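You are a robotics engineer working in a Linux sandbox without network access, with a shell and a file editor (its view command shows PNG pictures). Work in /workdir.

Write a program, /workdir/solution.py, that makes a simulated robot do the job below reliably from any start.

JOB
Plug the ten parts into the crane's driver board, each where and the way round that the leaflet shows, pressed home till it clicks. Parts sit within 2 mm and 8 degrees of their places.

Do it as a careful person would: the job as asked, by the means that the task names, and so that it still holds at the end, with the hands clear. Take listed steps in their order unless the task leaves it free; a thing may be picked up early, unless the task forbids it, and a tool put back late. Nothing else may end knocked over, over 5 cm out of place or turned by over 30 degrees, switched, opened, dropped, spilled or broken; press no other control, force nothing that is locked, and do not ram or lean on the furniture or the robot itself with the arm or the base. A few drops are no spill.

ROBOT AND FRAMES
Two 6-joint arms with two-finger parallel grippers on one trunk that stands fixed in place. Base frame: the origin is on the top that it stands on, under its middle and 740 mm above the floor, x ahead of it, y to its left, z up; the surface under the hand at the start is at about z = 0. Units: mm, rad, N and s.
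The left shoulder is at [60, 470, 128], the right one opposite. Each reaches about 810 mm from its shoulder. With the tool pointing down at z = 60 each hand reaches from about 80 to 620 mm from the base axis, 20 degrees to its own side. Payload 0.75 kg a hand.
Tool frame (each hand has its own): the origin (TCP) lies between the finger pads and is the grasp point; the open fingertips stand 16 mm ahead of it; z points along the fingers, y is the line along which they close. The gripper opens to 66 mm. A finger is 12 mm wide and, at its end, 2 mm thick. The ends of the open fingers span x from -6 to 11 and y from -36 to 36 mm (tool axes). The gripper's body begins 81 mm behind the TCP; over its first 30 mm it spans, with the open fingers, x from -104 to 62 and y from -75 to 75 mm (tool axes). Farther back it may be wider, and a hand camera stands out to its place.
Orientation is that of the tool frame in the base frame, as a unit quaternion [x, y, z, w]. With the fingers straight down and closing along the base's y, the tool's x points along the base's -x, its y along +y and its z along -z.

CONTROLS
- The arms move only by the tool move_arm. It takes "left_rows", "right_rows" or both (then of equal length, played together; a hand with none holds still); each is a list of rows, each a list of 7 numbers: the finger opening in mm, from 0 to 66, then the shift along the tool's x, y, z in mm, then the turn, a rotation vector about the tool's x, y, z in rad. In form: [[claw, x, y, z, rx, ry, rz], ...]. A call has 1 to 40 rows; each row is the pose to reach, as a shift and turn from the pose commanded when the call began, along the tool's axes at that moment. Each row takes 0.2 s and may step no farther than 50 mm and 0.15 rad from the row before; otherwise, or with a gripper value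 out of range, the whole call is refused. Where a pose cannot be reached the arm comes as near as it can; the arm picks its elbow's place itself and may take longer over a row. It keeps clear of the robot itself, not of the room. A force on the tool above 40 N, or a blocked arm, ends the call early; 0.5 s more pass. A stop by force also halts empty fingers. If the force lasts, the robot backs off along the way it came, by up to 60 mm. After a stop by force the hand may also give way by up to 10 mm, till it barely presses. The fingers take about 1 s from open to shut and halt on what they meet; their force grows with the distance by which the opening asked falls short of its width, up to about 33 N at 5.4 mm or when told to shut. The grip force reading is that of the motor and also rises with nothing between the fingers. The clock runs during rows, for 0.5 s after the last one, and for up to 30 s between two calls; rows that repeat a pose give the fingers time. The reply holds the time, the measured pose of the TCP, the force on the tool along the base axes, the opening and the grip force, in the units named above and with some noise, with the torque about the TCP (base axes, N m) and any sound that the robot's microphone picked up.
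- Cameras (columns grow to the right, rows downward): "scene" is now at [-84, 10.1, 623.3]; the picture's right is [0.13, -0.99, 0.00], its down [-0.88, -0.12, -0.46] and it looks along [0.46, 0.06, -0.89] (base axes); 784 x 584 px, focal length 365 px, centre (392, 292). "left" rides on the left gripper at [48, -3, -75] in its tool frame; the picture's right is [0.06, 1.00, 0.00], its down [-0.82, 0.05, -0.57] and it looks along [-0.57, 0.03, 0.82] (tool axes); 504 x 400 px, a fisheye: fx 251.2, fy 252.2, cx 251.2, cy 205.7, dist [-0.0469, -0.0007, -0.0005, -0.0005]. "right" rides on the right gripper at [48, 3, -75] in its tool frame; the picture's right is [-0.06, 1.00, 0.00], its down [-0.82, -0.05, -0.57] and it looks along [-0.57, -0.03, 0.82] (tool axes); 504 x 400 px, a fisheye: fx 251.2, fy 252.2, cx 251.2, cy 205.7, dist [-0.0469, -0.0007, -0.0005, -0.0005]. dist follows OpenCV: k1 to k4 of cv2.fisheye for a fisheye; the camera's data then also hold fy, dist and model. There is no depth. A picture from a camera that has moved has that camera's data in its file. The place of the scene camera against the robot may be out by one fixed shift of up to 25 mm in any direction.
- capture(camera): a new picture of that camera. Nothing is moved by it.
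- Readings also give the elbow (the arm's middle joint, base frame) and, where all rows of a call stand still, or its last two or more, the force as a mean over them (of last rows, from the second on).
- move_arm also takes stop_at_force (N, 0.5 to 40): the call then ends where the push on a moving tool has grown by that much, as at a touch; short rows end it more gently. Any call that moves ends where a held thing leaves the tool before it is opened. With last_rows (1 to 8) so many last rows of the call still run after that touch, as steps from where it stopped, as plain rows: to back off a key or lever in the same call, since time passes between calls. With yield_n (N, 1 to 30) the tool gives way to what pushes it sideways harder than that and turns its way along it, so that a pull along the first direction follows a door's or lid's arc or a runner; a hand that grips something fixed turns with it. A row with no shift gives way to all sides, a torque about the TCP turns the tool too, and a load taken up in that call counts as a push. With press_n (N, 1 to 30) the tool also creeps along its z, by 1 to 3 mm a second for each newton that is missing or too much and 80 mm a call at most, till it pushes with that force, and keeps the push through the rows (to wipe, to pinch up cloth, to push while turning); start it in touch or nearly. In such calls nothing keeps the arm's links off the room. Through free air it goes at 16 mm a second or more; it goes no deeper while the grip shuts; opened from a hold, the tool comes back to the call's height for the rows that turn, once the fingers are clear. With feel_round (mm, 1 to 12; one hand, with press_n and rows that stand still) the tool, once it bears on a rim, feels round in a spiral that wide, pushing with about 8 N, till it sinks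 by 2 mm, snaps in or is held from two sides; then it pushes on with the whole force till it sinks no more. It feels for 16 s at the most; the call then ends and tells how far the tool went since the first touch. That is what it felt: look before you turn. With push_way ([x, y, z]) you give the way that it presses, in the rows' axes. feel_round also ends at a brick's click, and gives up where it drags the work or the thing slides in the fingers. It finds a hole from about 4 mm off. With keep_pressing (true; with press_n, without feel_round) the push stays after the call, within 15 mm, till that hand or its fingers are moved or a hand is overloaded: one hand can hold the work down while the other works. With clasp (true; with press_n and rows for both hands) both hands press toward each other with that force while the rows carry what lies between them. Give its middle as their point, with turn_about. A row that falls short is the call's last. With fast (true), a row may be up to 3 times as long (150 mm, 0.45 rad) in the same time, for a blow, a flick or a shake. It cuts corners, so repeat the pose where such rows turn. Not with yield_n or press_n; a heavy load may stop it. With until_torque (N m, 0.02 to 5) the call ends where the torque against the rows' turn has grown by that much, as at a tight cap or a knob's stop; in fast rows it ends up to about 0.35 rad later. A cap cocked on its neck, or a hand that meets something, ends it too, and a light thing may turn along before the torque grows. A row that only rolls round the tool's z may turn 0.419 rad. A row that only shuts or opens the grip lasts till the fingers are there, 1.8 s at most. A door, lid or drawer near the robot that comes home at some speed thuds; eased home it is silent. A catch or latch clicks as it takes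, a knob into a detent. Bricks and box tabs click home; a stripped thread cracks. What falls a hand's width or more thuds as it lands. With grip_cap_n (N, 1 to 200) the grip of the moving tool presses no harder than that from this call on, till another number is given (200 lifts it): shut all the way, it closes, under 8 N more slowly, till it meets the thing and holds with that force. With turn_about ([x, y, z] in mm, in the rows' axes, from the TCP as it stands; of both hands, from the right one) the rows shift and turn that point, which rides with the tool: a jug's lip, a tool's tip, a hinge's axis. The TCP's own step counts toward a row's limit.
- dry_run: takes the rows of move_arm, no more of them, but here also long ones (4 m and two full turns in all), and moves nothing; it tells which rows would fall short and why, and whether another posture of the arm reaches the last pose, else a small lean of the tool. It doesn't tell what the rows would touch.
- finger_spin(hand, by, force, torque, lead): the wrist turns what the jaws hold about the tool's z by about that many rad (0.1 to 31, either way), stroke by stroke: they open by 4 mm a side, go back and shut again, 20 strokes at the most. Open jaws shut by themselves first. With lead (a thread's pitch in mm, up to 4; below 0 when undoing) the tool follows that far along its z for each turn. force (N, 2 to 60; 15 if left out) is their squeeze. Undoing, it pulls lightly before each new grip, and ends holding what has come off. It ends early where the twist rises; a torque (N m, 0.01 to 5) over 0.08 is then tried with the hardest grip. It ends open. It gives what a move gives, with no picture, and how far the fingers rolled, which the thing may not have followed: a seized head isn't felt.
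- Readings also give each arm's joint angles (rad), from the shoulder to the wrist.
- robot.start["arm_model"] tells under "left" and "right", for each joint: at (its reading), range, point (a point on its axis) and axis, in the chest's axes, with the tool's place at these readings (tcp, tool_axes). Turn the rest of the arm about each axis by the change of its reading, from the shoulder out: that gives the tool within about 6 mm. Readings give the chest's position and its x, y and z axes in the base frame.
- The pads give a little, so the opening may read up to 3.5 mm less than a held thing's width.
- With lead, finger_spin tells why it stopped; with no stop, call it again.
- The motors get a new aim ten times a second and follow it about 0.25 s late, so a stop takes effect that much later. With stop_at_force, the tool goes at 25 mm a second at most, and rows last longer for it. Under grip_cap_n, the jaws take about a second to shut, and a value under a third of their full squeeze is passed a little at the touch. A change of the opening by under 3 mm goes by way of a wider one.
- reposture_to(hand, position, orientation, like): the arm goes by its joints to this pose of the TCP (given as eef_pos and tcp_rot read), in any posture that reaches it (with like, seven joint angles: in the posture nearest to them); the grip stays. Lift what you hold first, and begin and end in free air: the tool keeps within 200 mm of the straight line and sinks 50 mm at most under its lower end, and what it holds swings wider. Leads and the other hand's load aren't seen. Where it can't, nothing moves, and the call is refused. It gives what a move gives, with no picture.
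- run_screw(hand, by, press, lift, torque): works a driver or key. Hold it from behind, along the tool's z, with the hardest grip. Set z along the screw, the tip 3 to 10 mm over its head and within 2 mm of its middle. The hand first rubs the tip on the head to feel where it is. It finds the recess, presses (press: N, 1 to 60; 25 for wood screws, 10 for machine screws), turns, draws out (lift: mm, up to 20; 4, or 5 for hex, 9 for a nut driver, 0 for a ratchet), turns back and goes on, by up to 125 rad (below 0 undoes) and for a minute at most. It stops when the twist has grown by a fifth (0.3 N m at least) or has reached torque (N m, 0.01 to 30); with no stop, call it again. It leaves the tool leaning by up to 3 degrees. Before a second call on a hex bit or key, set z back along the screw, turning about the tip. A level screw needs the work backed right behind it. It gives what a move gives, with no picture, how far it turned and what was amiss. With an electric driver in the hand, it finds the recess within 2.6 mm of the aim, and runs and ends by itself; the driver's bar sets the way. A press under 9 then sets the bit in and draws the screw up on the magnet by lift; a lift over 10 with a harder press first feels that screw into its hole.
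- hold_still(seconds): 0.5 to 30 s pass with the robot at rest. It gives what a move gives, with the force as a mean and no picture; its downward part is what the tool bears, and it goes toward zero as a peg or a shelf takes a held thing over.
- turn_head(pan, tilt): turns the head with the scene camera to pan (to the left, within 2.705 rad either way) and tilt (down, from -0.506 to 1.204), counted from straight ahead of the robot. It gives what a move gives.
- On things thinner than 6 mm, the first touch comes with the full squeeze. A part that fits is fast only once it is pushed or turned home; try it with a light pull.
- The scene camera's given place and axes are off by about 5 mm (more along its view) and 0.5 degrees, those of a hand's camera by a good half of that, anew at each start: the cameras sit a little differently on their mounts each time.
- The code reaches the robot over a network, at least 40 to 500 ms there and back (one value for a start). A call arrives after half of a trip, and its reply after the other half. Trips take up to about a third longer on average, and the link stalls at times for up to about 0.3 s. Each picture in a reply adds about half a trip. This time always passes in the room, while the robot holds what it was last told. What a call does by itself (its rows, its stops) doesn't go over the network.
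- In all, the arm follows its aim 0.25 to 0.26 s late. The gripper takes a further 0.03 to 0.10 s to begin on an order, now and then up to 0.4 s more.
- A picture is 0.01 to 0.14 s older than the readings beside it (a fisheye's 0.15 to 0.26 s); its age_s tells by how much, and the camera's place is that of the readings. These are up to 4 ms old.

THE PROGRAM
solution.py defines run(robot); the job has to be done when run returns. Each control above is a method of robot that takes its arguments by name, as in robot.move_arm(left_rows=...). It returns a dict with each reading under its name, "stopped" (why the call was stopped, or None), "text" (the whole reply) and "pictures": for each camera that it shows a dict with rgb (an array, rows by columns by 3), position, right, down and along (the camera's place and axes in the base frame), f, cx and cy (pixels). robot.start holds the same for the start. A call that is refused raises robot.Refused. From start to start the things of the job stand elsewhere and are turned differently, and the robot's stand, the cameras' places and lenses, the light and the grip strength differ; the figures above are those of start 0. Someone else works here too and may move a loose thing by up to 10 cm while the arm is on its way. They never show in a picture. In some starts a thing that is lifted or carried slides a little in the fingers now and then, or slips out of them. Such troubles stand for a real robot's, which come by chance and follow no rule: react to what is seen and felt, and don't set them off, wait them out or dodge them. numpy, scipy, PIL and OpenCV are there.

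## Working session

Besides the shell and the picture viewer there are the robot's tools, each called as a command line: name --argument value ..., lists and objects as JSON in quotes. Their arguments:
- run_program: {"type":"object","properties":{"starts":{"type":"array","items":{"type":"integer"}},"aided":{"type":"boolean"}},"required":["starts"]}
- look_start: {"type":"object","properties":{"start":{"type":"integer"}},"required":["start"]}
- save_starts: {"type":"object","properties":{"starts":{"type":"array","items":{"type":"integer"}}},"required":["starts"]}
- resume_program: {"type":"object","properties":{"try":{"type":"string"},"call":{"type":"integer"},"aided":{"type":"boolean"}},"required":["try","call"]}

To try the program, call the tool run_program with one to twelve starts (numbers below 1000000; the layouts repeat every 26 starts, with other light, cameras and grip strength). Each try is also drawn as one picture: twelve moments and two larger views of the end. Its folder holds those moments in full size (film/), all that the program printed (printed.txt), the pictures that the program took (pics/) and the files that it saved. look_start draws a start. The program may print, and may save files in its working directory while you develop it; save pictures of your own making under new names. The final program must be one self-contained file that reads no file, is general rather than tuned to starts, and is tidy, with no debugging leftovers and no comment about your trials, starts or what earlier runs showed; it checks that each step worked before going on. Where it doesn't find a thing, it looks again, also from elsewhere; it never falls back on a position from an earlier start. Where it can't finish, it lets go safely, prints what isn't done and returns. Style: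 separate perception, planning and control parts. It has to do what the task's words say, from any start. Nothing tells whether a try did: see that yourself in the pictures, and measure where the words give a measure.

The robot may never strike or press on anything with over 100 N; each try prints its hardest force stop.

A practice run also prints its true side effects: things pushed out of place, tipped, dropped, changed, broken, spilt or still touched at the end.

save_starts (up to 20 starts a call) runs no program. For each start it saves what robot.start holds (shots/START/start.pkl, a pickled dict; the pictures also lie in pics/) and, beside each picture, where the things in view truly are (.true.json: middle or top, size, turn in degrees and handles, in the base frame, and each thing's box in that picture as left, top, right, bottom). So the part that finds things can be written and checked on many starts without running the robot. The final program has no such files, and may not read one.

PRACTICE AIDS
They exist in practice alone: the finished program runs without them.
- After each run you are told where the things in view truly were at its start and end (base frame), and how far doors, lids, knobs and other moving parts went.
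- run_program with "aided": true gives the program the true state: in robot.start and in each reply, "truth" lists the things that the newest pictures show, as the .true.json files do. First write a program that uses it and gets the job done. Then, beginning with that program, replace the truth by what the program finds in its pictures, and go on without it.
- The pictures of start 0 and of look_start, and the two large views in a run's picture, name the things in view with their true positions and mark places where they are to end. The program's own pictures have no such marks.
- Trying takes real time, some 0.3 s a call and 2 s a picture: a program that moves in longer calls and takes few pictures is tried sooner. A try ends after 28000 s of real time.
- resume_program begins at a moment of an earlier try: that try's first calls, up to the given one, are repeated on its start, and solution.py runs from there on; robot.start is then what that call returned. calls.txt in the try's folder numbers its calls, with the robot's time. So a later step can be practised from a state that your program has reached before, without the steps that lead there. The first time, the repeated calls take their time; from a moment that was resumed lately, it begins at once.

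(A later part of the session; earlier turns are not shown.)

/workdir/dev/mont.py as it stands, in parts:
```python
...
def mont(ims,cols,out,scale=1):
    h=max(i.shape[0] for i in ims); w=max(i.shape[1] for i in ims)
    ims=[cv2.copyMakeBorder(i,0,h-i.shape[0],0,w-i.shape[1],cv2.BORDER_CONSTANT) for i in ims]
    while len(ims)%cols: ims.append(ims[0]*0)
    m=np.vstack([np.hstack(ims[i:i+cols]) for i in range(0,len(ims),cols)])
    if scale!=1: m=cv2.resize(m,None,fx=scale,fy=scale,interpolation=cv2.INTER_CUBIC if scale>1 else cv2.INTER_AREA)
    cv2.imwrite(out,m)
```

run_program --starts '[104,105,106,107,108,109,110,111,112,113,114,115]'

```text
start 104: the program ran to its end; ended at 759 s after 530 calls; force stops 0; side effects: none; picture: runs/021_start104/film.png
truly, at the start (base frame, mm): processor module middle [412.0, 52.0, 15.0], turned 108.0 degrees; amplifier module middle [145.0, 26.0, 12.0], turned 148.0 degrees; amplifier module middle [446.0, -176.0, 9.0], turned 158.0 degrees; display module middle [324.0, -89.0, 14.0], turned 149.0 degrees; plug-in relay middle [109.0, -28.0, 14.0], turned -169.0 degrees; plug-in relay middle [240.0, -12.0, 14.0], turned -170.0 degrees; flat fuse middle [553.0, -124.0, 3.0], turned 122.0 degrees; short terminal plug middle [352.0, 68.0, 17.0], turned 143.0 degrees; long terminal plug middle [285.0, -177.0, 7.0], turned 4.0 degrees; speed knob middle [327.0, -19.0, 14.0], turned 12.0 degrees; blue club t-shirt middle [305.0, -315.0, 31.0], its own corners (two of the hem, then the upper outer ends) [[301.0, -311.0, 31.0], [307.0, -329.0, 1.0], [326.0, -258.0, 1.0], [361.0, -409.0, 1.0]], the middle of its top edge [374.0, -319.0, 2.0], 19% lying open; socketed circuit board middle [360.0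, 225.0, 17.0], turned -90.0 degrees; antistatic parts board middle [360.0, -35.0, 6.0], turned -90.0 degrees; leaflet middle [601.0, 189.0, 133.0], turned -89.0 degrees
truly, at the end (base frame, mm): processor module middle [332.0, 286.0, 29.0], turned -90.0 degrees; amplifier module middle [332.0, 203.0, 32.0], turned -90.0 degrees; amplifier module middle [332.0, 237.0, 32.0], turned -90.0 degrees; display module middle [360.0, 159.0, 28.0], turned -90.0 degrees; plug-in relay middle [396.0, 199.0, 34.0], turned 89.0 degrees; plug-in relay middle [396.0, 231.0, 34.0], turned -90.0 degrees; flat fuse middle [402.0, 267.0, 30.0], turned 90.0 degrees; short terminal plug middle [402.0, 301.0, 31.0], turned 90.0 degrees; long terminal plug middle [404.0, 157.0, 31.0], turned 90.0 degrees; speed knob middle [318.0, 157.0, 34.0], turned 42.0 degrees; blue club t-shirt middle [300.0, -317.0, 25.0], its own corners (two of the hem, then the upper outer ends) [[297.0, -315.0, 25.0], [307.0, -328.0, 1.0], [326.0, -258.0, 1.0], [372.0, -409.0, 1.0]], the middle of its top edge [373.0, -320.0, 2.0], 20% lying open; socketed circuit board middle [360.0, 225.0, 17.0], turned -90.0 degrees; leaflet middle [601.0, 189.0, 133.0], turned -89.0 degrees; antistatic parts board middle [360.0, -35.0, 6.0], turned -90.0 degrees; yellow duster middle [285.0, 758.0, 16.0], its own corners [[376.0, 855.0, 18.0], [364.0, 799.0, 16.0], [194.0, 679.0, 1.0], [239.0, 832.0, 1.0]], 33% lying open

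start 105: the program ran to its end; ended at 790 s after 476 calls; force stops 0; side effects: none; picture: runs/021_start105/film.png
truly, at the start (base frame, mm): processor module middle [166.0, -77.0, 9.0], turned -85.0 degrees; amplifier module middle [442.0, -111.0, 12.0], turned 64.0 degrees; amplifier module middle [388.0, -128.0, 18.0], turned 5.0 degrees; display module middle [174.0, 4.0, 8.0], turned 77.0 degrees; plug-in relay middle [258.0, -207.0, 14.0], turned 162.0 degrees; plug-in relay middle [434.0, 56.0, 14.0], turned 33.0 degrees; flat fuse middle [390.0, 32.0, 9.0], turned 100.0 degrees; short terminal plug middle [266.0, 26.0, 17.0], turned -25.0 degrees; long terminal plug middle [403.0, -188.0, 11.0], turned 135.0 degrees; speed knob middle [323.0, 40.0, 14.0], turned 176.0 degrees; socketed circuit board middle [310.0, 225.0, 17.0], turned -90.0 degrees; blue club t-shirt middle [255.0, -315.0, 31.0], its own corners (two of the hem, then the upper outer ends) [[251.0, -311.0, 31.0], [257.0, -329.0, 1.0], [276.0, -258.0, 1.0], [311.0, -409.0, 1.0]], the middle of its top edge [324.0, -319.0, 2.0], 19% lying open; leaflet middle [572.0, 136.0, 133.0], turned -91.0 degrees; antistatic parts board middle [310.0, -35.0, 6.0], turned -90.0 degrees
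truly, at the end (base frame, mm): processor module middle [282.0, 286.0, 29.0], turned -90.0 degrees; amplifier module middle [282.0, 203.0, 32.0], turned -90.0 degrees; amplifier module middle [282.0, 237.0, 32.0], turned -90.0 degrees; display module middle [310.0, 159.0, 28.0], turned -90.0 degrees; plug-in relay middle [346.0, 199.0, 34.0], turned -90.0 degrees; plug-in relay middle [346.0, 231.0, 34.0], turned 90.0 degrees; flat fuse middle [352.0, 267.0, 30.0], turned 90.0 degrees; short terminal plug middle [352.0, 301.0, 31.0], turned 90.0 degrees; long terminal plug middle [354.0, 157.0, 31.0], turned -90.0 degrees; speed knob middle [268.0, 157.0, 34.0], turned -149.0 degrees; blue club t-shirt middle [255.0, -315.0, 31.0], its own corners (two of the hem, then the upper outer ends) [[251.0, -311.0, 31.0], [257.0, -329.0, 1.0], [276.0, -258.0, 1.0], [311.0, -409.0, 1.0]], the middle of its top edge [324.0, -319.0, 2.0], 19% lying open; socketed circuit board middle [310.0, 225.0, 17.0], turned -90.0 degrees; leaflet middle [572.0, 136.0, 133.0], turned -91.0 degrees; antistatic parts board middle [310.0, -35.0, 6.0], turned -90.0 degrees; yellow duster middle [235.0, 758.0, 16.0], its own corners [[326.0, 855.0, 18.0], [314.0, 799.0, 16.0], [144.0, 679.0, 1.0], [189.0, 832.0, 1.0]], 33% lying open

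start 106: the program ran to its end; ended at 716 s after 561 calls; force stops 0; side effects: none; picture: runs/021_start106/film.png
truly, at the start (base frame, mm): processor module middle [405.0, -48.0, 15.0], turned 14.0 degrees; amplifier module middle [194.0, 35.0, 12.0], turned -147.0 degrees; amplifier module middle [220.0, -165.0, 12.0], turned -168.0 degrees; display module middle [126.0, -93.0, 8.0], turned -142.0 degrees; plug-in relay middle [265.0, -189.0, 20.0], turned 33.0 degrees; plug-in relay middle [393.0, -143.0, 20.0], turned -89.0 degrees; flat fuse middle [242.0, -31.0, 6.0], turned -165.0 degrees; short terminal plug middle [412.0, -237.0, 11.0], turned 16.0 degrees; long terminal plug middle [310.0, 20.0, 17.0], turned -151.0 degrees; speed knob middle [306.0, -30.0, 14.0], turned 79.0 degrees; socketed circuit board middle [360.0, 175.0, 17.0], turned -90.0 degrees; antistatic parts board middle [360.0, -85.0, 6.0], turned -90.0 degrees; blue club t-shirt middle [305.0, -365.0, 31.0], its own corners (two of the hem, then the upper outer ends) [[301.0, -361.0, 31.0], [307.0, -379.0, 1.0], [326.0, -308.0, 1.0], [361.0, -459.0, 1.0]], the middle of its top edge [374.0, -369.0, 2.0], 19% lying open; leaflet middle [605.0, 100.0, 133.0], turned -94.0 degrees
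truly, at the end (base frame, mm): processor module middle [332.0, 236.0, 29.0], turned -90.0 degrees; amplifier module middle [332.0, 153.0, 32.0], turned -90.0 degrees; amplifier module middle [332.0, 187.0, 32.0], turned -90.0 degrees; display module middle [360.0, 109.0, 28.0], turned -90.0 degrees; plug-in relay middle [396.0, 181.0, 34.0], turned 90.0 degrees; plug-in relay middle [396.0, 149.0, 34.0], turned 90.0 degrees; flat fuse middle [402.0, 217.0, 30.0], turned 90.0 degrees; short terminal plug middle [402.0, 251.0, 31.0], turned 90.0 degrees; long terminal plug middle [404.0, 107.0, 31.0], turned -90.0 degrees; speed knob middle [318.0, 107.0, 34.0], turned 106.0 degrees; blue club t-shirt middle [305.0, -365.0, 31.0], its own corners (two of the hem, then the upper outer ends) [[301.0, -361.0, 31.0], [307.0, -379.0, 1.0], [326.0, -308.0, 1.0], [361.0, -459.0, 1.0]], the middle of its top edge [374.0, -369.0, 2.0], 19% lying open; socketed circuit board middle [360.0, 175.0, 17.0], turned -90.0 degrees; antistatic parts board middle [360.0, -85.0, 6.0], turned -90.0 degrees; yellow duster middle [285.0, 708.0, 16.0], its own corners [[376.0, 805.0, 18.0], [364.0, 749.0, 16.0], [195.0, 629.0, 1.0], [239.0, 782.0, 1.0]], 33% lying open; blue bench towel middle [145.0, 740.0, 16.0], its own corners [[125.0, 735.0, 1.0], [77.0, 663.0, 2.0], [191.0, 650.0, 1.0], [194.0, 891.0, 1.0]], 39% lying open; leaflet middle [605.0, 100.0, 133.0], turned -94.0 degrees

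start 107: the program ran to its end; ended at 923 s after 734 calls; force stops 0; side effects: none; picture: runs/021_start107/film.png
truly, at the start (base frame, mm): processor module middle [184.0, -63.0, 9.0], turned 47.0 degrees; amplifier module middle [250.0, -281.0, 11.0], turned -92.0 degrees; amplifier module middle [478.0, -50.0, 12.0], turned -92.0 degrees; display module middle [194.0, -138.0, 8.0], turned -33.0 degrees; plug-in relay middle [327.0, -93.0, 20.0], turned 160.0 degrees; plug-in relay middle [396.0, -1.0, 16.0], turned 176.0 degrees; flat fuse middle [254.0, -14.0, 7.0], turned -158.0 degrees; short terminal plug middle [452.0, -269.0, 7.0], turned -102.0 degrees; long terminal plug middle [387.0, -156.0, 17.0], turned 171.0 degrees; speed knob middle [479.0, -127.0, 11.0], turned -179.0 degrees; socketed circuit board middle [360.0, 125.0, 17.0], turned -90.0 degrees; antistatic parts board middle [360.0, -135.0, 6.0], turned -90.0 degrees; blue club t-shirt middle [305.0, -415.0, 31.0], its own corners (two of the hem, then the upper outer ends) [[301.0, -411.0, 31.0], [307.0, -429.0, 1.0], [326.0, -358.0, 1.0], [361.0, -509.0, 1.0]], the middle of its top edge [374.0, -419.0, 2.0], 19% lying open; leaflet middle [622.0, 88.0, 133.0], turned -87.0 degrees
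truly, at the end (base frame, mm): processor module middle [332.0, 186.0, 29.0], turned -90.0 degrees; amplifier module middle [332.0, 103.0, 32.0], turned -90.0 degrees; amplifier module middle [332.0, 137.0, 32.0], turned -90.0 degrees; display module middle [360.0, 59.0, 28.0], turned -90.0 degrees; plug-in relay middle [396.0, 99.0, 34.0], turned -90.0 degrees; plug-in relay middle [396.0, 131.0, 34.0], turned -90.0 degrees; flat fuse middle [402.0, 167.0, 30.0], turned 90.0 degrees; short terminal plug middle [402.0, 201.0, 31.0], turned 91.0 degrees; long terminal plug middle [404.0, 57.0, 31.0], turned -90.0 degrees; speed knob middle [318.0, 57.0, 34.0], turned 57.0 degrees; blue club t-shirt middle [305.0, -415.0, 31.0], its own corners (two of the hem, then the upper outer ends) [[301.0, -411.0, 31.0], [307.0, -429.0, 1.0], [326.0, -358.0, 1.0], [361.0, -509.0, 1.0]], the middle of its top edge [374.0, -419.0, 2.0], 19% lying open; socketed circuit board middle [360.0, 125.0, 17.0], turned -90.0 degrees; antistatic parts board middle [360.0, -135.0, 6.0], turned -90.0 degrees; yellow duster middle [285.0, 658.0, 16.0], its own corners [[376.0, 755.0, 18.0], [364.0, 699.0, 16.0], [195.0, 579.0, 1.0], [239.0, 732.0, 1.0]], 33% lying open; blue bench towel middle [145.0, 690.0, 16.0], its own corners [[125.0, 685.0, 1.0], [77.0, 613.0, 2.0], [191.0, 600.0, 1.0], [194.0, 841.0, 1.0]], 39% lying open; leaflet middle [622.0, 88.0, 133.0], turned -87.0 degrees

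start 108: the program ran to its end; ended at 804 s after 528 calls; force stops 0; side effects: none; picture: runs/021_start108/film.png
truly, at the start (base frame, mm): processor module middle [77.0, -27.0, 9.0], turned -75.0 degrees; amplifier module middle [278.0, -170.0, 9.0], turned 129.0 degrees; amplifier module middle [383.0, -88.0, 18.0], turned 129.0 degrees; display module middle [244.0, 37.0, 14.0], turned -106.0 degrees; plug-in relay middle [264.0, -22.0, 20.0], turned -172.0 degrees; plug-in relay middle [409.0, 35.0, 20.0], turned -113.0 degrees; flat fuse middle [438.0, -52.0, 3.0], turned -117.0 degrees; short terminal plug middle [438.0, 188.0, 11.0], turned -100.0 degrees; long terminal plug middle [416.0, -160.0, 14.0], turned -64.0 degrees; speed knob middle [239.0, 87.0, 12.0], turned 83.0 degrees; socketed circuit board middle [310.0, 225.0, 17.0], turned -90.0 degrees; antistatic parts board middle [310.0, -35.0, 6.0], turned -90.0 degrees; leaflet middle [577.0, 77.0, 133.0], turned -91.0 degrees; blue club t-shirt middle [255.0, -315.0, 31.0], its own corners (two of the hem, then the upper outer ends) [[251.0, -311.0, 31.0], [257.0, -329.0, 1.0], [276.0, -258.0, 1.0], [311.0, -409.0, 1.0]], the middle of its top edge [323.0, -320.0, 2.0], 19% lying open
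truly, at the end (base frame, mm): processor module middle [282.0, 286.0, 29.0], turned -90.0 degrees; amplifier module middle [282.0, 203.0, 32.0], turned -91.0 degrees; amplifier module middle [282.0, 237.0, 32.0], turned -91.0 degrees; display module middle [310.0, 159.0, 28.0], turned -90.0 degrees; plug-in relay middle [346.0, 199.0, 34.0], turned -90.0 degrees; plug-in relay middle [346.0, 231.0, 34.0], turned -90.0 degrees; flat fuse middle [352.0, 267.0, 30.0], turned 89.0 degrees; short terminal plug middle [352.0, 301.0, 31.0], turned 89.0 degrees; long terminal plug middle [354.0, 157.0, 31.0], turned 90.0 degrees; speed knob middle [268.0, 157.0, 34.0], turned 114.0 degrees; blue club t-shirt middle [255.0, -315.0, 31.0], its own corners (two of the hem, then the upper outer ends) [[251.0, -311.0, 31.0], [257.0, -329.0, 1.0], [276.0, -258.0, 1.0], [311.0, -409.0, 1.0]], the middle of its top edge [323.0, -320.0, 2.0], 19% lying open; socketed circuit board middle [310.0, 225.0, 17.0], turned -90.0 degrees; antistatic parts board middle [310.0, -35.0, 6.0], turned -90.0 degrees; yellow duster middle [235.0, 758.0, 16.0], its own corners [[327.0, 855.0, 18.0], [315.0, 799.0, 16.0], [145.0, 679.0, 1.0], [189.0, 832.0, 1.0]], 33% lying open; leaflet middle [577.0, 77.0, 133.0], turned -91.0 degrees
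display: the display module is no longer where it was seen
5 V: the short terminal plug does not sit in the fingers as it should

start 109: the program ran to its end; ended at 719 s after 531 calls; force stops 0; side effects: none; picture: runs/021_start109/film.png
truly, at the start (base frame, mm): processor module middle [486.0, -51.0, 9.0], turned -100.0 degrees; amplifier module middle [208.0, 48.0, 12.0], turned -72.0 degrees; amplifier module middle [439.0, -237.0, 12.0], turned 159.0 degrees; display module middle [290.0, -188.0, 8.0], turned -19.0 degrees; plug-in relay middle [540.0, -110.0, 14.0], turned 178.0 degrees; plug-in relay middle [463.0, 99.0, 7.0], turned -146.0 degrees; flat fuse middle [404.0, -25.0, 9.0], turned -112.0 degrees; short terminal plug middle [393.0, 52.0, 17.0], turned 123.0 degrees; long terminal plug middle [135.0, -43.0, 11.0], turned -36.0 degrees; speed knob middle [319.0, -87.0, 14.0], turned 138.0 degrees; blue club t-shirt middle [305.0, -315.0, 31.0], its own corners (two of the hem, then the upper outer ends) [[301.0, -311.0, 31.0], [307.0, -329.0, 1.0], [326.0, -258.0, 1.0], [361.0, -409.0, 1.0]], the middle of its top edge [373.0, -320.0, 2.0], 19% lying open; socketed circuit board middle [360.0, 225.0, 17.0], turned -90.0 degrees; antistatic parts board middle [360.0, -35.0, 6.0], turned -90.0 degrees; leaflet middle [623.0, 165.0, 133.0], turned -90.0 degrees
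truly, at the end (base frame, mm): processor module middle [332.0, 286.0, 29.0], turned -90.0 degrees; amplifier module middle [332.0, 203.0, 32.0], turned -90.0 degrees; amplifier module middle [332.0, 237.0, 32.0], turned -90.0 degrees; display module middle [360.0, 159.0, 28.0], turned -90.0 degrees; plug-in relay middle [396.0, 231.0, 34.0], turned -90.0 degrees; plug-in relay middle [396.0, 199.0, 34.0], turned -90.0 degrees; flat fuse middle [402.0, 267.0, 30.0], turned 90.0 degrees; short terminal plug middle [402.0, 301.0, 31.0], turned 91.0 degrees; long terminal plug middle [404.0, 157.0, 31.0], turned -90.0 degrees; speed knob middle [318.0, 157.0, 34.0], turned 155.0 degrees; blue club t-shirt middle [305.0, -315.0, 31.0], its own corners (two of the hem, then the upper outer ends) [[301.0, -311.0, 31.0], [307.0, -329.0, 1.0], [326.0, -258.0, 1.0], [361.0, -409.0, 1.0]], the middle of its top edge [373.0, -320.0, 2.0], 19% lying open; socketed circuit board middle [360.0, 225.0, 17.0], turned -90.0 degrees; antistatic parts board middle [360.0, -35.0, 6.0], turned -90.0 degrees; leaflet middle [623.0, 165.0, 133.0], turned -90.0 degrees

start 110: the program ran to its end; ended at 703 s after 546 calls; force stops 0; side effects: none; picture: runs/021_start110/film.png
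truly, at the start (base frame, mm): processor module middle [247.0, -44.0, 15.0], turned -111.0 degrees; amplifier module middle [373.0, -131.0, 18.0], turned -84.0 degrees; amplifier module middle [149.0, -119.0, 12.0], turned -113.0 degrees; display module middle [442.0, -44.0, 14.0], turned 82.0 degrees; plug-in relay middle [314.0, -147.0, 20.0], turned 56.0 degrees; plug-in relay middle [393.0, -194.0, 14.0], turned 51.0 degrees; flat fuse middle [488.0, 38.0, 3.0], turned -114.0 degrees; short terminal plug middle [310.0, 45.0, 17.0], turned 85.0 degrees; long terminal plug middle [310.0, -28.0, 17.0], turned 159.0 degrees; speed knob middle [245.0, 59.0, 14.0], turned 113.0 degrees; blue club t-shirt middle [305.0, -315.0, 31.0], its own corners (two of the hem, then the upper outer ends) [[301.0, -311.0, 31.0], [307.0, -329.0, 1.0], [326.0, -258.0, 1.0], [361.0, -409.0, 1.0]], the middle of its top edge [374.0, -319.0, 2.0], 19% lying open; socketed circuit board middle [360.0, 225.0, 17.0], turned -90.0 degrees; antistatic parts board middle [350.0, -35.0, 6.0], turned -90.0 degrees; leaflet middle [628.0, 128.0, 133.0], turned -90.0 degrees
truly, at the end (base frame, mm): processor module middle [332.0, 286.0, 29.0], turned -90.0 degrees; amplifier module middle [332.0, 237.0, 32.0], turned -90.0 degrees; amplifier module middle [332.0, 203.0, 32.0], turned -91.0 degrees; display module middle [360.0, 159.0, 28.0], turned -90.0 degrees; plug-in relay middle [396.0, 199.0, 34.0], turned -90.0 degrees; plug-in relay middle [396.0, 231.0, 34.0], turned -90.0 degrees; flat fuse middle [402.0, 267.0, 30.0], turned 90.0 degrees; short terminal plug middle [402.0, 301.0, 31.0], turned 90.0 degrees; long terminal plug middle [404.0, 157.0, 31.0], turned 90.0 degrees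; speed knob middle [318.0, 157.0, 34.0], turned 131.0 degrees; blue club t-shirt middle [305.0, -315.0, 31.0], its own corners (two of the hem, then the upper outer ends) [[301.0, -311.0, 31.0], [307.0, -329.0, 1.0], [326.0, -258.0, 1.0], [361.0, -409.0, 1.0]], the middle of its top edge [374.0, -319.0, 2.0], 19% lying open; socketed circuit board middle [360.0, 225.0, 17.0], turned -90.0 degrees; antistatic parts board middle [350.0, -35.0, 6.0], turned -90.0 degrees; yellow duster middle [285.0, 758.0, 16.0], its own corners [[376.0, 855.0, 18.0], [364.0, 799.0, 16.0], [194.0, 679.0, 1.0], [239.0, 832.0, 1.0]], 33% lying open; leaflet middle [628.0, 128.0, 133.0], turned -90.0 degrees

start 111: the program ran to its end; ended at 766 s after 538 calls; force stops 0; side effects: none; picture: runs/021_start111/film.png
truly, at the start (base frame, mm): processor module middle [459.0, -207.0, 9.0], turned -132.0 degrees; amplifier module middle [315.0, -91.0, 18.0], turned 69.0 degrees; amplifier module middle [208.0, -125.0, 12.0], turned -90.0 degrees; display module middle [304.0, -156.0, 11.0], turned 136.0 degrees; plug-in relay middle [258.0, 69.0, 20.0], turned 87.0 degrees; plug-in relay middle [401.0, -124.0, 20.0], turned -24.0 degrees; flat fuse middle [326.0, 60.0, 9.0], turned -44.0 degrees; short terminal plug middle [224.0, -38.0, 11.0], turned 7.0 degrees; long terminal plug middle [169.0, -52.0, 11.0], turned -21.0 degrees; speed knob middle [404.0, 77.0, 14.0], turned 13.0 degrees; socketed circuit board middle [360.0, 225.0, 17.0], turned -90.0 degrees; antistatic parts board middle [360.0, -35.0, 6.0], turned -90.0 degrees; blue club t-shirt middle [305.0, -315.0, 31.0], its own corners (two of the hem, then the upper outer ends) [[301.0,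 -311.0, 31.0], [307.0, -329.0, 1.0], [326.0, -258.0, 1.0], [361.0, -409.0, 1.0]], the middle of its top edge [374.0, -319.0, 2.0], 19% lying open; leaflet middle [614.0, 107.0, 133.0], turned -94.0 degrees
truly, at the end (base frame, mm): processor module middle [332.0, 286.0, 29.0], turned -90.0 degrees; amplifier module middle [332.0, 237.0, 32.0], turned -90.0 degrees; amplifier module middle [332.0, 203.0, 32.0], turned -90.0 degrees; display module middle [360.0, 159.0, 28.0], turned -90.0 degrees; plug-in relay middle [396.0, 199.0, 34.0], turned 90.0 degrees; plug-in relay middle [396.0, 231.0, 34.0], turned 90.0 degrees; flat fuse middle [402.0, 267.0, 30.0], turned 90.0 degrees; short terminal plug middle [402.0, 301.0, 31.0], turned 90.0 degrees; long terminal plug middle [404.0, 157.0, 31.0], turned -90.0 degrees; speed knob middle [318.0, 157.0, 34.0], turned 28.0 degrees; blue club t-shirt middle [305.0, -315.0, 31.0], its own corners (two of the hem, then the upper outer ends) [[301.0, -311.0, 31.0], [307.0, -329.0, 1.0], [326.0, -258.0, 1.0], [361.0, -409.0, 1.0]], the middle of its top edge [374.0, -319.0, 2.0], 19% lying open; socketed circuit board middle [360.0, 225.0, 17.0], turned -90.0 degrees; antistatic parts board middle [360.0, -35.0, 6.0], turned -90.0 degrees; yellow duster middle [285.0, 758.0, 16.0], its own corners [[376.0, 855.0, 18.0], [364.0, 799.0, 16.0], [194.0, 679.0, 1.0], [239.0, 832.0, 1.0]], 33% lying open; leaflet middle [614.0, 107.0, 133.0], turned -94.0 degrees

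start 112: the program ran to its end; ended at 745 s after 559 calls; force stops 0; side effects: none; picture: runs/021_start112/film.png
truly, at the start (base frame, mm): processor module middle [217.0, 30.0, 9.0], turned 166.0 degrees; amplifier module middle [376.0, 12.0, 18.0], turned -152.0 degrees; amplifier module middle [464.0, -205.0, 12.0], turned 90.0 degrees; display module middle [456.0, -114.0, 14.0], turned -67.0 degrees; plug-in relay middle [219.0, -64.0, 14.0], turned -9.0 degrees; plug-in relay middle [276.0, 30.0, 20.0], turned 83.0 degrees; flat fuse middle [359.0, -169.0, 3.0], turned 28.0 degrees; short terminal plug middle [495.0, -62.0, 11.0], turned 44.0 degrees; long terminal plug middle [355.0, -54.0, 17.0], turned 122.0 degrees; speed knob middle [446.0, 79.0, 14.0], turned 32.0 degrees; blue club t-shirt middle [305.0, -315.0, 31.0], its own corners (two of the hem, then the upper outer ends) [[301.0, -311.0, 31.0], [307.0, -329.0, 1.0], [326.0, -258.0, 1.0], [361.0, -409.0, 1.0]], the middle of its top edge [374.0, -319.0, 2.0], 19% lying open; socketed circuit board middle [360.0, 225.0, 17.0], turned -90.0 degrees; antistatic parts board middle [360.0, -35.0, 6.0], turned -90.0 degrees; leaflet middle [624.0, 122.0, 133.0], turned -91.0 degrees
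truly, at the end (base frame, mm): processor module middle [331.0, 286.0, 29.0], turned -90.0 degrees; amplifier module middle [331.0, 237.0, 32.0], turned -90.0 degrees; amplifier module middle [332.0, 203.0, 32.0], turned -90.0 degrees; display module middle [360.0, 159.0, 28.0], turned -89.0 degrees; plug-in relay middle [395.0, 231.0, 34.0], turned 90.0 degrees; plug-in relay middle [396.0, 199.0, 34.0], turned 90.0 degrees; flat fuse middle [401.0, 268.0, 30.0], turned -92.0 degrees; short terminal plug middle [401.0, 302.0, 31.0], turned 91.0 degrees; long terminal plug middle [404.0, 158.0, 31.0], turned 90.0 degrees; speed knob middle [318.0, 157.0, 34.0], turned 63.0 degrees; blue club t-shirt middle [305.0, -315.0, 31.0], its own corners (two of the hem, then the upper outer ends) [[301.0, -311.0, 31.0], [307.0, -329.0, 1.0], [326.0, -258.0, 1.0], [361.0, -409.0, 1.0]], the middle of its top edge [374.0, -319.0, 2.0], 19% lying open; socketed circuit board middle [360.0, 225.0, 17.0], turned -90.0 degrees; antistatic parts board middle [360.0, -35.0, 6.0], turned -90.0 degrees; yellow duster middle [285.0, 758.0, 16.0], its own corners [[376.0, 855.0, 18.0], [364.0, 799.0, 16.0], [194.0, 679.0, 1.0], [239.0, 832.0, 1.0]], 33% lying open; leaflet middle [624.0, 122.0, 133.0], turned -91.0 degrees
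FUSE: stopped in row 3 (left hand): the held thing left the tool; the commanded pose is now the measured one

start 113: the program ran to its end; ended at 764 s after 617 calls; force stops 0; side effects: none; picture: runs/021_start113/film.png
truly, at the start (base frame, mm): processor module middle [366.0, -56.0, 15.0], turned 111.0 degrees; amplifier module middle [351.0, -188.0, 18.0], turned -150.0 degrees; amplifier module middle [222.0, -197.0, 12.0], turned -103.0 degrees; display module middle [289.0, -279.0, 8.0], turned -106.0 degrees; plug-in relay middle [158.0, -282.0, 14.0], turned 1.0 degrees; plug-in relay middle [396.0, -126.0, 20.0], turned 5.0 degrees; flat fuse middle [433.0, -190.0, 9.0], turned -156.0 degrees; short terminal plug middle [222.0, -95.0, 11.0], turned 91.0 degrees; long terminal plug middle [467.0, 95.0, 11.0], turned 167.0 degrees; speed knob middle [367.0, -280.0, 8.0], turned 140.0 degrees; socketed circuit board middle [360.0, 125.0, 17.0], turned -90.0 degrees; leaflet middle [615.0, 27.0, 133.0], turned -90.0 degrees; antistatic parts board middle [360.0, -135.0, 6.0], turned -90.0 degrees; blue club t-shirt middle [305.0, -415.0, 31.0], its own corners (two of the hem, then the upper outer ends) [[301.0, -411.0, 31.0], [307.0, -429.0, 1.0], [326.0, -358.0, 1.0], [361.0, -509.0, 1.0]], the middle of its top edge [374.0, -419.0, 2.0], 19% lying open
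truly, at the end (base frame, mm): processor module middle [332.0, 186.0, 29.0], turned -90.0 degrees; amplifier module middle [332.0, 137.0, 32.0], turned -90.0 degrees; amplifier module middle [332.0, 103.0, 32.0], turned -90.0 degrees; display module middle [360.0, 59.0, 28.0], turned -90.0 degrees; plug-in relay middle [396.0, 99.0, 34.0], turned 90.0 degrees; plug-in relay middle [396.0, 131.0, 34.0], turned 90.0 degrees; flat fuse middle [402.0, 167.0, 30.0], turned 91.0 degrees; short terminal plug middle [402.0, 201.0, 31.0], turned 90.0 degrees; long terminal plug middle [404.0, 57.0, 31.0], turned 90.0 degrees; speed knob middle [318.0, 57.0, 34.0], turned -112.0 degrees; blue club t-shirt middle [305.0, -415.0, 31.0], its own corners (two of the hem, then the upper outer ends) [[301.0, -411.0, 31.0], [307.0, -429.0, 1.0], [326.0, -358.0, 1.0], [361.0, -509.0, 1.0]], the middle of its top edge [374.0, -419.0, 2.0], 19% lying open; socketed circuit board middle [360.0, 125.0, 17.0], turned -90.0 degrees; antistatic parts board middle [361.0, -135.0, 6.0], turned -90.0 degrees; yellow duster middle [285.0, 658.0, 16.0], its own corners [[376.0, 755.0, 18.0], [364.0, 699.0, 16.0], [195.0, 579.0, 1.0], [239.0, 732.0, 1.0]], 33% lying open; blue bench towel middle [145.0, 690.0, 16.0], its own corners [[125.0, 685.0, 1.0], [77.0, 613.0, 2.0], [191.0, 600.0, 1.0], [194.0, 841.0, 1.0]], 39% lying open
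SLEW: the amplifier module is not where it was

start 114: the program ran to its end; ended at 723 s after 489 calls; force stops 0; side effects: none; picture: runs/021_start114/film.png
truly, at the start (base frame, mm): processor module middle [313.0, -5.0, 15.0], turned -91.0 degrees; amplifier module middle [146.0, -33.0, 12.0], turned 33.0 degrees; amplifier module middle [458.0, 66.0, 18.0], turned -92.0 degrees; display module middle [242.0, -100.0, 11.0], turned 74.0 degrees; plug-in relay middle [455.0, -247.0, 14.0], turned -47.0 degrees; plug-in relay middle [445.0, 0.0, 20.0], turned -162.0 degrees; flat fuse middle [224.0, 27.0, 3.0], turned 128.0 degrees; short terminal plug middle [275.0, 89.0, 11.0], turned 41.0 degrees; long terminal plug middle [495.0, -25.0, 11.0], turned 141.0 degrees; speed knob middle [491.0, -195.0, 8.0], turned 22.0 degrees; socketed circuit board middle [360.0, 225.0, 17.0], turned -90.0 degrees; antistatic parts board middle [360.0, -35.0, 6.0], turned -90.0 degrees; blue club t-shirt middle [305.0, -315.0, 31.0], its own corners (two of the hem, then the upper outer ends) [[301.0, -311.0, 31.0], [307.0, -329.0, 1.0], [326.0, -258.0, 1.0], [361.0, -409.0, 1.0]], the middle of its top edge [373.0, -320.0, 2.0], 19% lying open; leaflet middle [628.0, 131.0, 133.0], turned -89.0 degrees
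truly, at the end (base frame, mm): processor module middle [332.0, 286.0, 29.0], turned -90.0 degrees; amplifier module middle [332.0, 203.0, 32.0], turned -90.0 degrees; amplifier module middle [332.0, 237.0, 32.0], turned -91.0 degrees; display module middle [360.0, 159.0, 28.0], turned -89.0 degrees; plug-in relay middle [396.0, 231.0, 34.0], turned 90.0 degrees; plug-in relay middle [396.0, 199.0, 34.0], turned -90.0 degrees; flat fuse middle [402.0, 267.0, 30.0], turned 90.0 degrees; short terminal plug middle [402.0, 301.0, 31.0], turned 90.0 degrees; long terminal plug middle [404.0, 157.0, 31.0], turned 90.0 degrees; speed knob middle [318.0, 157.0, 34.0], turned 96.0 degrees; blue club t-shirt middle [305.0, -315.0, 31.0], its own corners (two of the hem, then the upper outer ends) [[301.0, -311.0, 31.0], [307.0, -329.0, 1.0], [326.0, -258.0, 1.0], [361.0, -409.0, 1.0]], the middle of its top edge [373.0, -320.0, 2.0], 19% lying open; socketed circuit board middle [360.0, 225.0, 17.0], turned -90.0 degrees; antistatic parts board middle [360.0, -35.0, 6.0], turned -90.0 degrees; yellow duster middle [285.0, 758.0, 16.0], its own corners [[377.0, 855.0, 18.0], [365.0, 799.0, 16.0], [195.0, 679.0, 1.0], [239.0, 832.0, 1.0]], 33% lying open; leaflet middle [628.0, 131.0, 133.0], turned -89.0 degrees

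start 115: the program ran to its end; ended at 830 s after 567 calls; force stops 0; side effects: none; picture: runs/021_start115/film.png
truly, at the start (base frame, mm): processor module middle [292.0, -141.0, 15.0], turned 153.0 degrees; amplifier module middle [335.0, 36.0, 18.0], turned 27.0 degrees; amplifier module middle [382.0, -83.0, 18.0], turned -152.0 degrees; display module middle [221.0, 42.0, 8.0], turned 86.0 degrees; plug-in relay middle [328.0, -195.0, 14.0], turned -18.0 degrees; plug-in relay middle [331.0, -79.0, 20.0], turned 77.0 degrees; flat fuse middle [228.0, -65.0, 3.0], turned -2.0 degrees; short terminal plug middle [154.0, -125.0, 11.0], turned 63.0 degrees; long terminal plug middle [480.0, 11.0, 14.0], turned -160.0 degrees; speed knob middle [559.0, -99.0, 8.0], turned 83.0 degrees; blue club t-shirt middle [305.0, -315.0, 31.0], its own corners (two of the hem, then the upper outer ends) [[301.0, -311.0, 31.0], [307.0, -329.0, 1.0], [326.0, -258.0, 1.0], [361.0, -409.0, 1.0]], the middle of its top edge [373.0, -320.0, 2.0], 19% lying open; socketed circuit board middle [360.0, 225.0, 17.0], turned -90.0 degrees; antistatic parts board middle [360.0, -35.0, 6.0], turned -90.0 degrees; leaflet middle [615.0, 237.0, 133.0], turned -89.0 degrees
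truly, at the end (base frame, mm): processor module middle [332.0, 286.0, 29.0], turned -90.0 degrees; amplifier module middle [332.0, 203.0, 32.0], turned -90.0 degrees; amplifier module middle [332.0, 237.0, 32.0], turned -90.0 degrees; display module middle [360.0, 159.0, 28.0], turned -90.0 degrees; plug-in relay middle [396.0, 231.0, 34.0], turned 90.0 degrees; plug-in relay middle [396.0, 199.0, 34.0], turned -90.0 degrees; flat fuse middle [402.0, 267.0, 30.0], turned 90.0 degrees; short terminal plug middle [402.0, 301.0, 31.0], turned 90.0 degrees; long terminal plug middle [404.0, 157.0, 31.0], turned -90.0 degrees; speed knob middle [318.0, 157.0, 34.0], turned 143.0 degrees; blue club t-shirt middle [305.0, -315.0, 31.0], its own corners (two of the hem, then the upper outer ends) [[301.0, -311.0, 31.0], [307.0, -329.0, 1.0], [326.0, -258.0, 1.0], [361.0, -409.0, 1.0]], the middle of its top edge [373.0, -320.0, 2.0], 19% lying open; socketed circuit board middle [360.0, 225.0, 17.0], turned -90.0 degrees; leaflet middle [615.0, 237.0, 133.0], turned -89.0 degrees; antistatic parts board middle [361.0, -36.0, 6.0], turned -90.0 degrees; yellow duster middle [285.0, 758.0, 16.0], its own corners [[377.0, 855.0, 18.0], [365.0, 799.0, 16.0], [195.0, 679.0, 1.0], [239.0, 832.0, 1.0]], 33% lying open
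SPEED: the speed knob is no longer where it was seen
```

```bash
cd /workdir && cp solution.py bak/final021.py; ls runs/021_start112 runs/021_start112/film; ls runs/021_start112/pics | wc -l; ls runs/021_start112/pics | head; sed -n 1,12p runs/021_start112/calls.txt | cut -c1-250; ls /tmp/*.png | head -40; df -h /workdir | tail -1
```

```text
runs/021_start112:
calls.txt
film
film.png
pics
printed.txt
solution.py

runs/021_start112/film:
00_0s.png
01_44s.png
02_82s.png
03_124s.png
04_172s.png
05_238s.png
06_319s.png
07_440s.png
08_548s.png
09_628s.png
10_703s.png
11_745s.png
244
000_left.json
000_left.png
000_right.json
000_right.png
000_scene.json
000_scene.png
003_scene.json
003_scene.png
005_left.json
005_left.png
1 2.5 s move_arm
2 4.3 s move_arm
3 4.4 s capture
4 8.5 s move_arm
5 8.6 s capture
6 12.6 s move_arm
7 12.7 s capture
8 16.6 s move_arm
9 16.7 s capture
10 21.1 s move_arm
11 21.3 s capture
12 28.8 s move_arm
/tmp/a.png
/tmp/b.png
/tmp/c.png
/tmp/d.png
/tmp/m0.png
/tmp/m1.png
/dev/vda        252G  7.9G   74G  10% /
```

View /workdir/runs/021_start112/film.png

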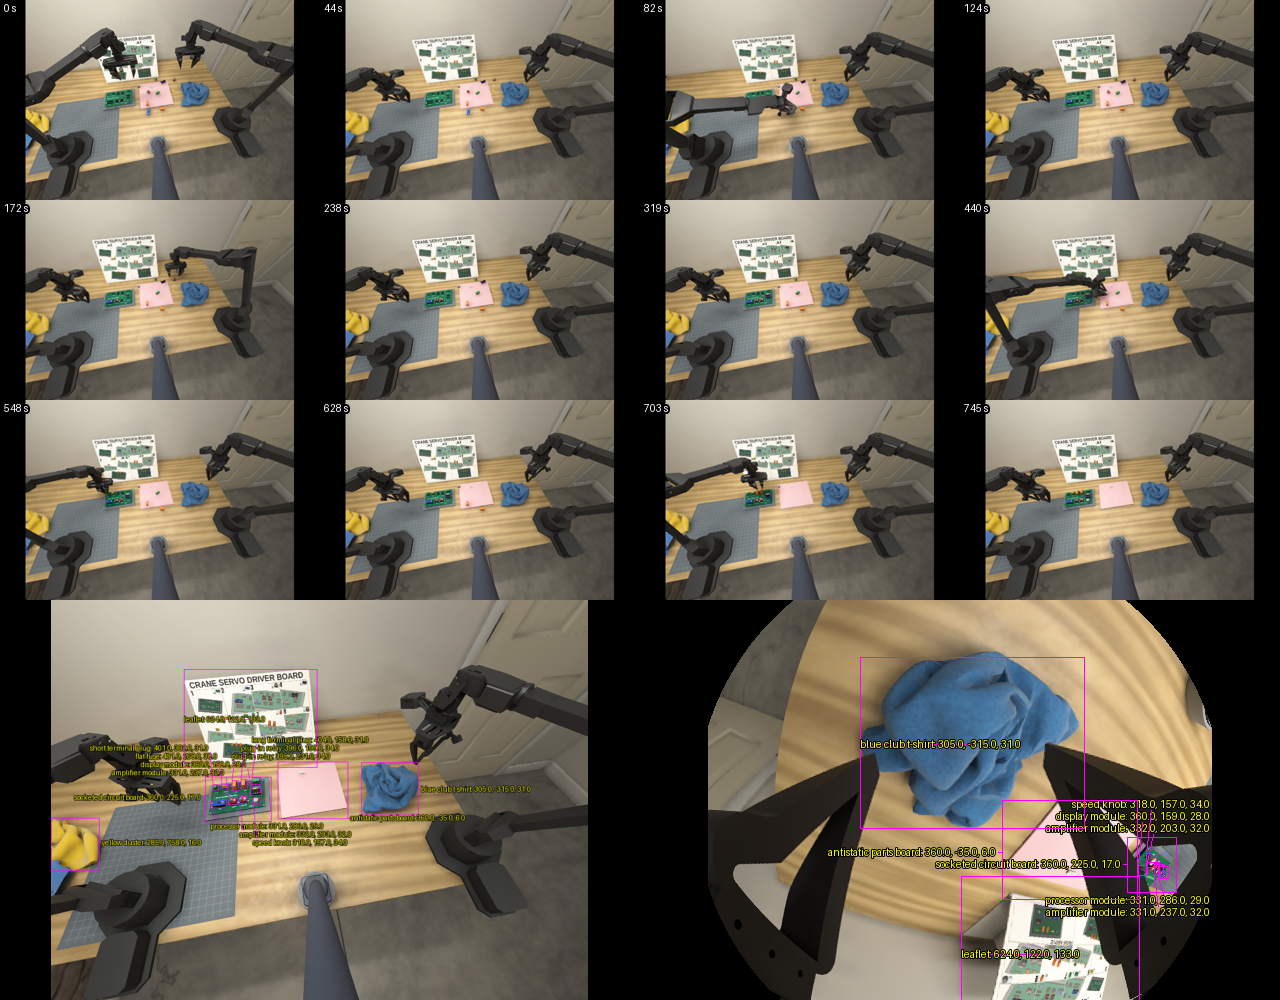

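```bash
cd /workdir && ls runs/005_start0/pics | grep png | head -50; cat dev/mont.py; cat dev/ev.py; cat tr
```

```text
000_left.png
000_right.png
000_scene.png
057_left.png
060_left.png
062_left.png
064_left.png
067_left.png
069_left.png
071_left.png
074_left.png
076_left.png
import sys,cv2,numpy as np
def mont(ims,cols,out,scale=1):
    h=max(i.shape[0] for i in ims); w=max(i.shape[1] for i in ims)
    ims=[cv2.copyMakeBorder(i,0,h-i.shape[0],0,w-i.shape[1],cv2.BORDER_CONSTANT) for i in ims]
    while len(ims)%cols: ims.append(ims[0]*0)
    m=np.vstack([np.hstack(ims[i:i+cols]) for i in range(0,len(ims),cols)])
    if scale!=1: m=cv2.resize(m,None,fx=scale,fy=scale,interpolation=cv2.INTER_CUBIC if scale>1 else cv2.INTER_AREA)
    cv2.imwrite(out,m)
from exp import *
from viz import *
import glob,functools
@functools.lru_cache(3)
def rawpics(run):
    out={};f=open(f'/workdir/runs/{run}/log.pkl','rb')
    while True:
        try: e=pickle.load(f)
        except Exception: return out
        if e['call']=='capture': out[e['n']]=(list(e['reply']['pictures'].values())[0],e['reply'].get('truth'))
@functools.lru_cache(40)
def events(run):
    out=[];f=open(f'/workdir/runs/{run}/events.pkl','rb')
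    while True:
        try: out.append(pickle.load(f))
        except Exception: return out
def pic(run,n):
    d=dict(rawpics(run)[n][0]); d['rgb']=cv2.imdecode(d['rgb'],1); E=[e for e in events(run) if e['tag']=='look' and e['n']==n]
    if not E: return Picture(d,white_balance(d))
    e=E[0]; p=Picture(d,e['gains']); p.pose=e['pose']; p.hidden=finger_mask(p,e['mount'],e['w']); p.n=n; p.mount=e['mount']; p.w=e['w']; p.truth=rawpics(run)[n][1]; return p
def benchof(run,n=1e9):
    F=sorted(glob.glob(f'/workdir/runs/{run}/state_*.pkl'),key=lambda f:int(f.split('_')[-1][:-4])); F=[f for f in F if int(f.split('_')[-1][:-4])>n][:1] or F[-1:]
    st=pickle.load(open(F[0],'rb')); b=Bench(); vars(b).update(st['bench']); return b
def show(run,e,size=230,dots=True):
    k=KN[e['kind']]; out=[]
    for n in e.get('views',[e['look']])[:2]:
        p=pic(run,n); v=PartView(p,e.get('mount',p.pose),k,k.middle(e['part']),8); out.append(overlay(v,e['part'] if dots else None,size,f"{run[-3:]} {n} {e['tag']}"))
    return out
if __name__=='__main__':
    ims=[]
    for arg in sys.argv[1:]:
        run,ns=arg.split(':'); 
        for r in ns.split(','):
            a,b=(r.split('-')*2)[:2]
            for e in events(run):
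                if 'part' in e and int(a)<=e['n']<=int(b): ims+=show(run,e)
    mont(ims[:36],6,'/tmp/a.png')
#!/bin/bash
# ./tr run from to [all]
awk -v a=$2 -v b=$3 '{n=($1=="!!")?$2:$1} n+0>=a && n+0<=b' /workdir/runs/$1/trace.txt | if [ -z "$4" ]; then grep -vE "lower|glide| board | press |released"; else cat; fi | cut -c1-${W:-140}
```

```bash
cd /workdir && cat > /tmp/m.py <<'E'
import sys,cv2,glob
sys.path.insert(0,'/workdir/dev')
from mont import mont
F=sorted(glob.glob('/workdir/runs/005_start0/pics/0[5-7]*_left.png'))
mont([cv2.imread(f) for f in F],3,'/tmp/a.png',0.8)
E
python3 /tmp/m.py; for r in runs/006_start5 runs/005_start5; do ls $r/pics | grep png | tr '\n' ' '; echo; done
```

```text
000_left.png 000_right.png 000_scene.png 004_left.png 006_left.png 009_left.png 011_left.png 014_left.png 016_left.png 018_left.png 021_left.png 023_left.png 025_left.png 028_left.png 030_left.png 033_left.png 035_left.png 038_left.png 040_left.png 043_left.png 045_left.png 048_left.png 050_left.png 053_left.png 055_left.png 058_left.png 060_left.png 062_left.png 065_left.png 067_left.png 069_left.png 072_left.png 076_right.png 078_right.png 080_right.png 083_right.png 085_right.png 087_right.png 090_right.png 092_right.png 094_right.png 097_right.png 099_right.png 101_right.png 103_right.png 106_right.png 108_right.png 110_right.png 112_right.png 115_right.png 117_right.png 119_right.png 122_right.png 124_right.png 127_right.png 129_right.png 131_right.png 133_right.png 135_right.png 138_right.png 140_right.png 145_left.png 147_left.png 149_left.png 151_left.png 153_left.png 155_left.png 158_left.png 160_left.png 162_left.png 164_left.png 166_left.png 168_left.png 
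000_left.png 000_right.png 000_scene.png 005_right.png 007_right.png 010_right.png 014_left.png 016_left.png 019_left.png 021_left.png 024_left.png 026_left.png 029_left.png 033_right.png 035_right.png 038_right.png 040_right.png 043_right.png 045_right.png 048_right.png 052_right.png 055_right.png 059_left.png 061_left.png 064_left.png 066_left.png 069_left.png 073_right.png 075_right.png 077_right.png 082_left.png 084_left.png 086_left.png 089_left.png 091_left.png 093_left.png 097_right.png 099_right.png 102_right.png 104_right.png 106_right.png 109_right.png 111_right.png 115_right.png 117_right.png 120_right.png 122_right.png 124_right.png 127_right.png 129_right.png 
```

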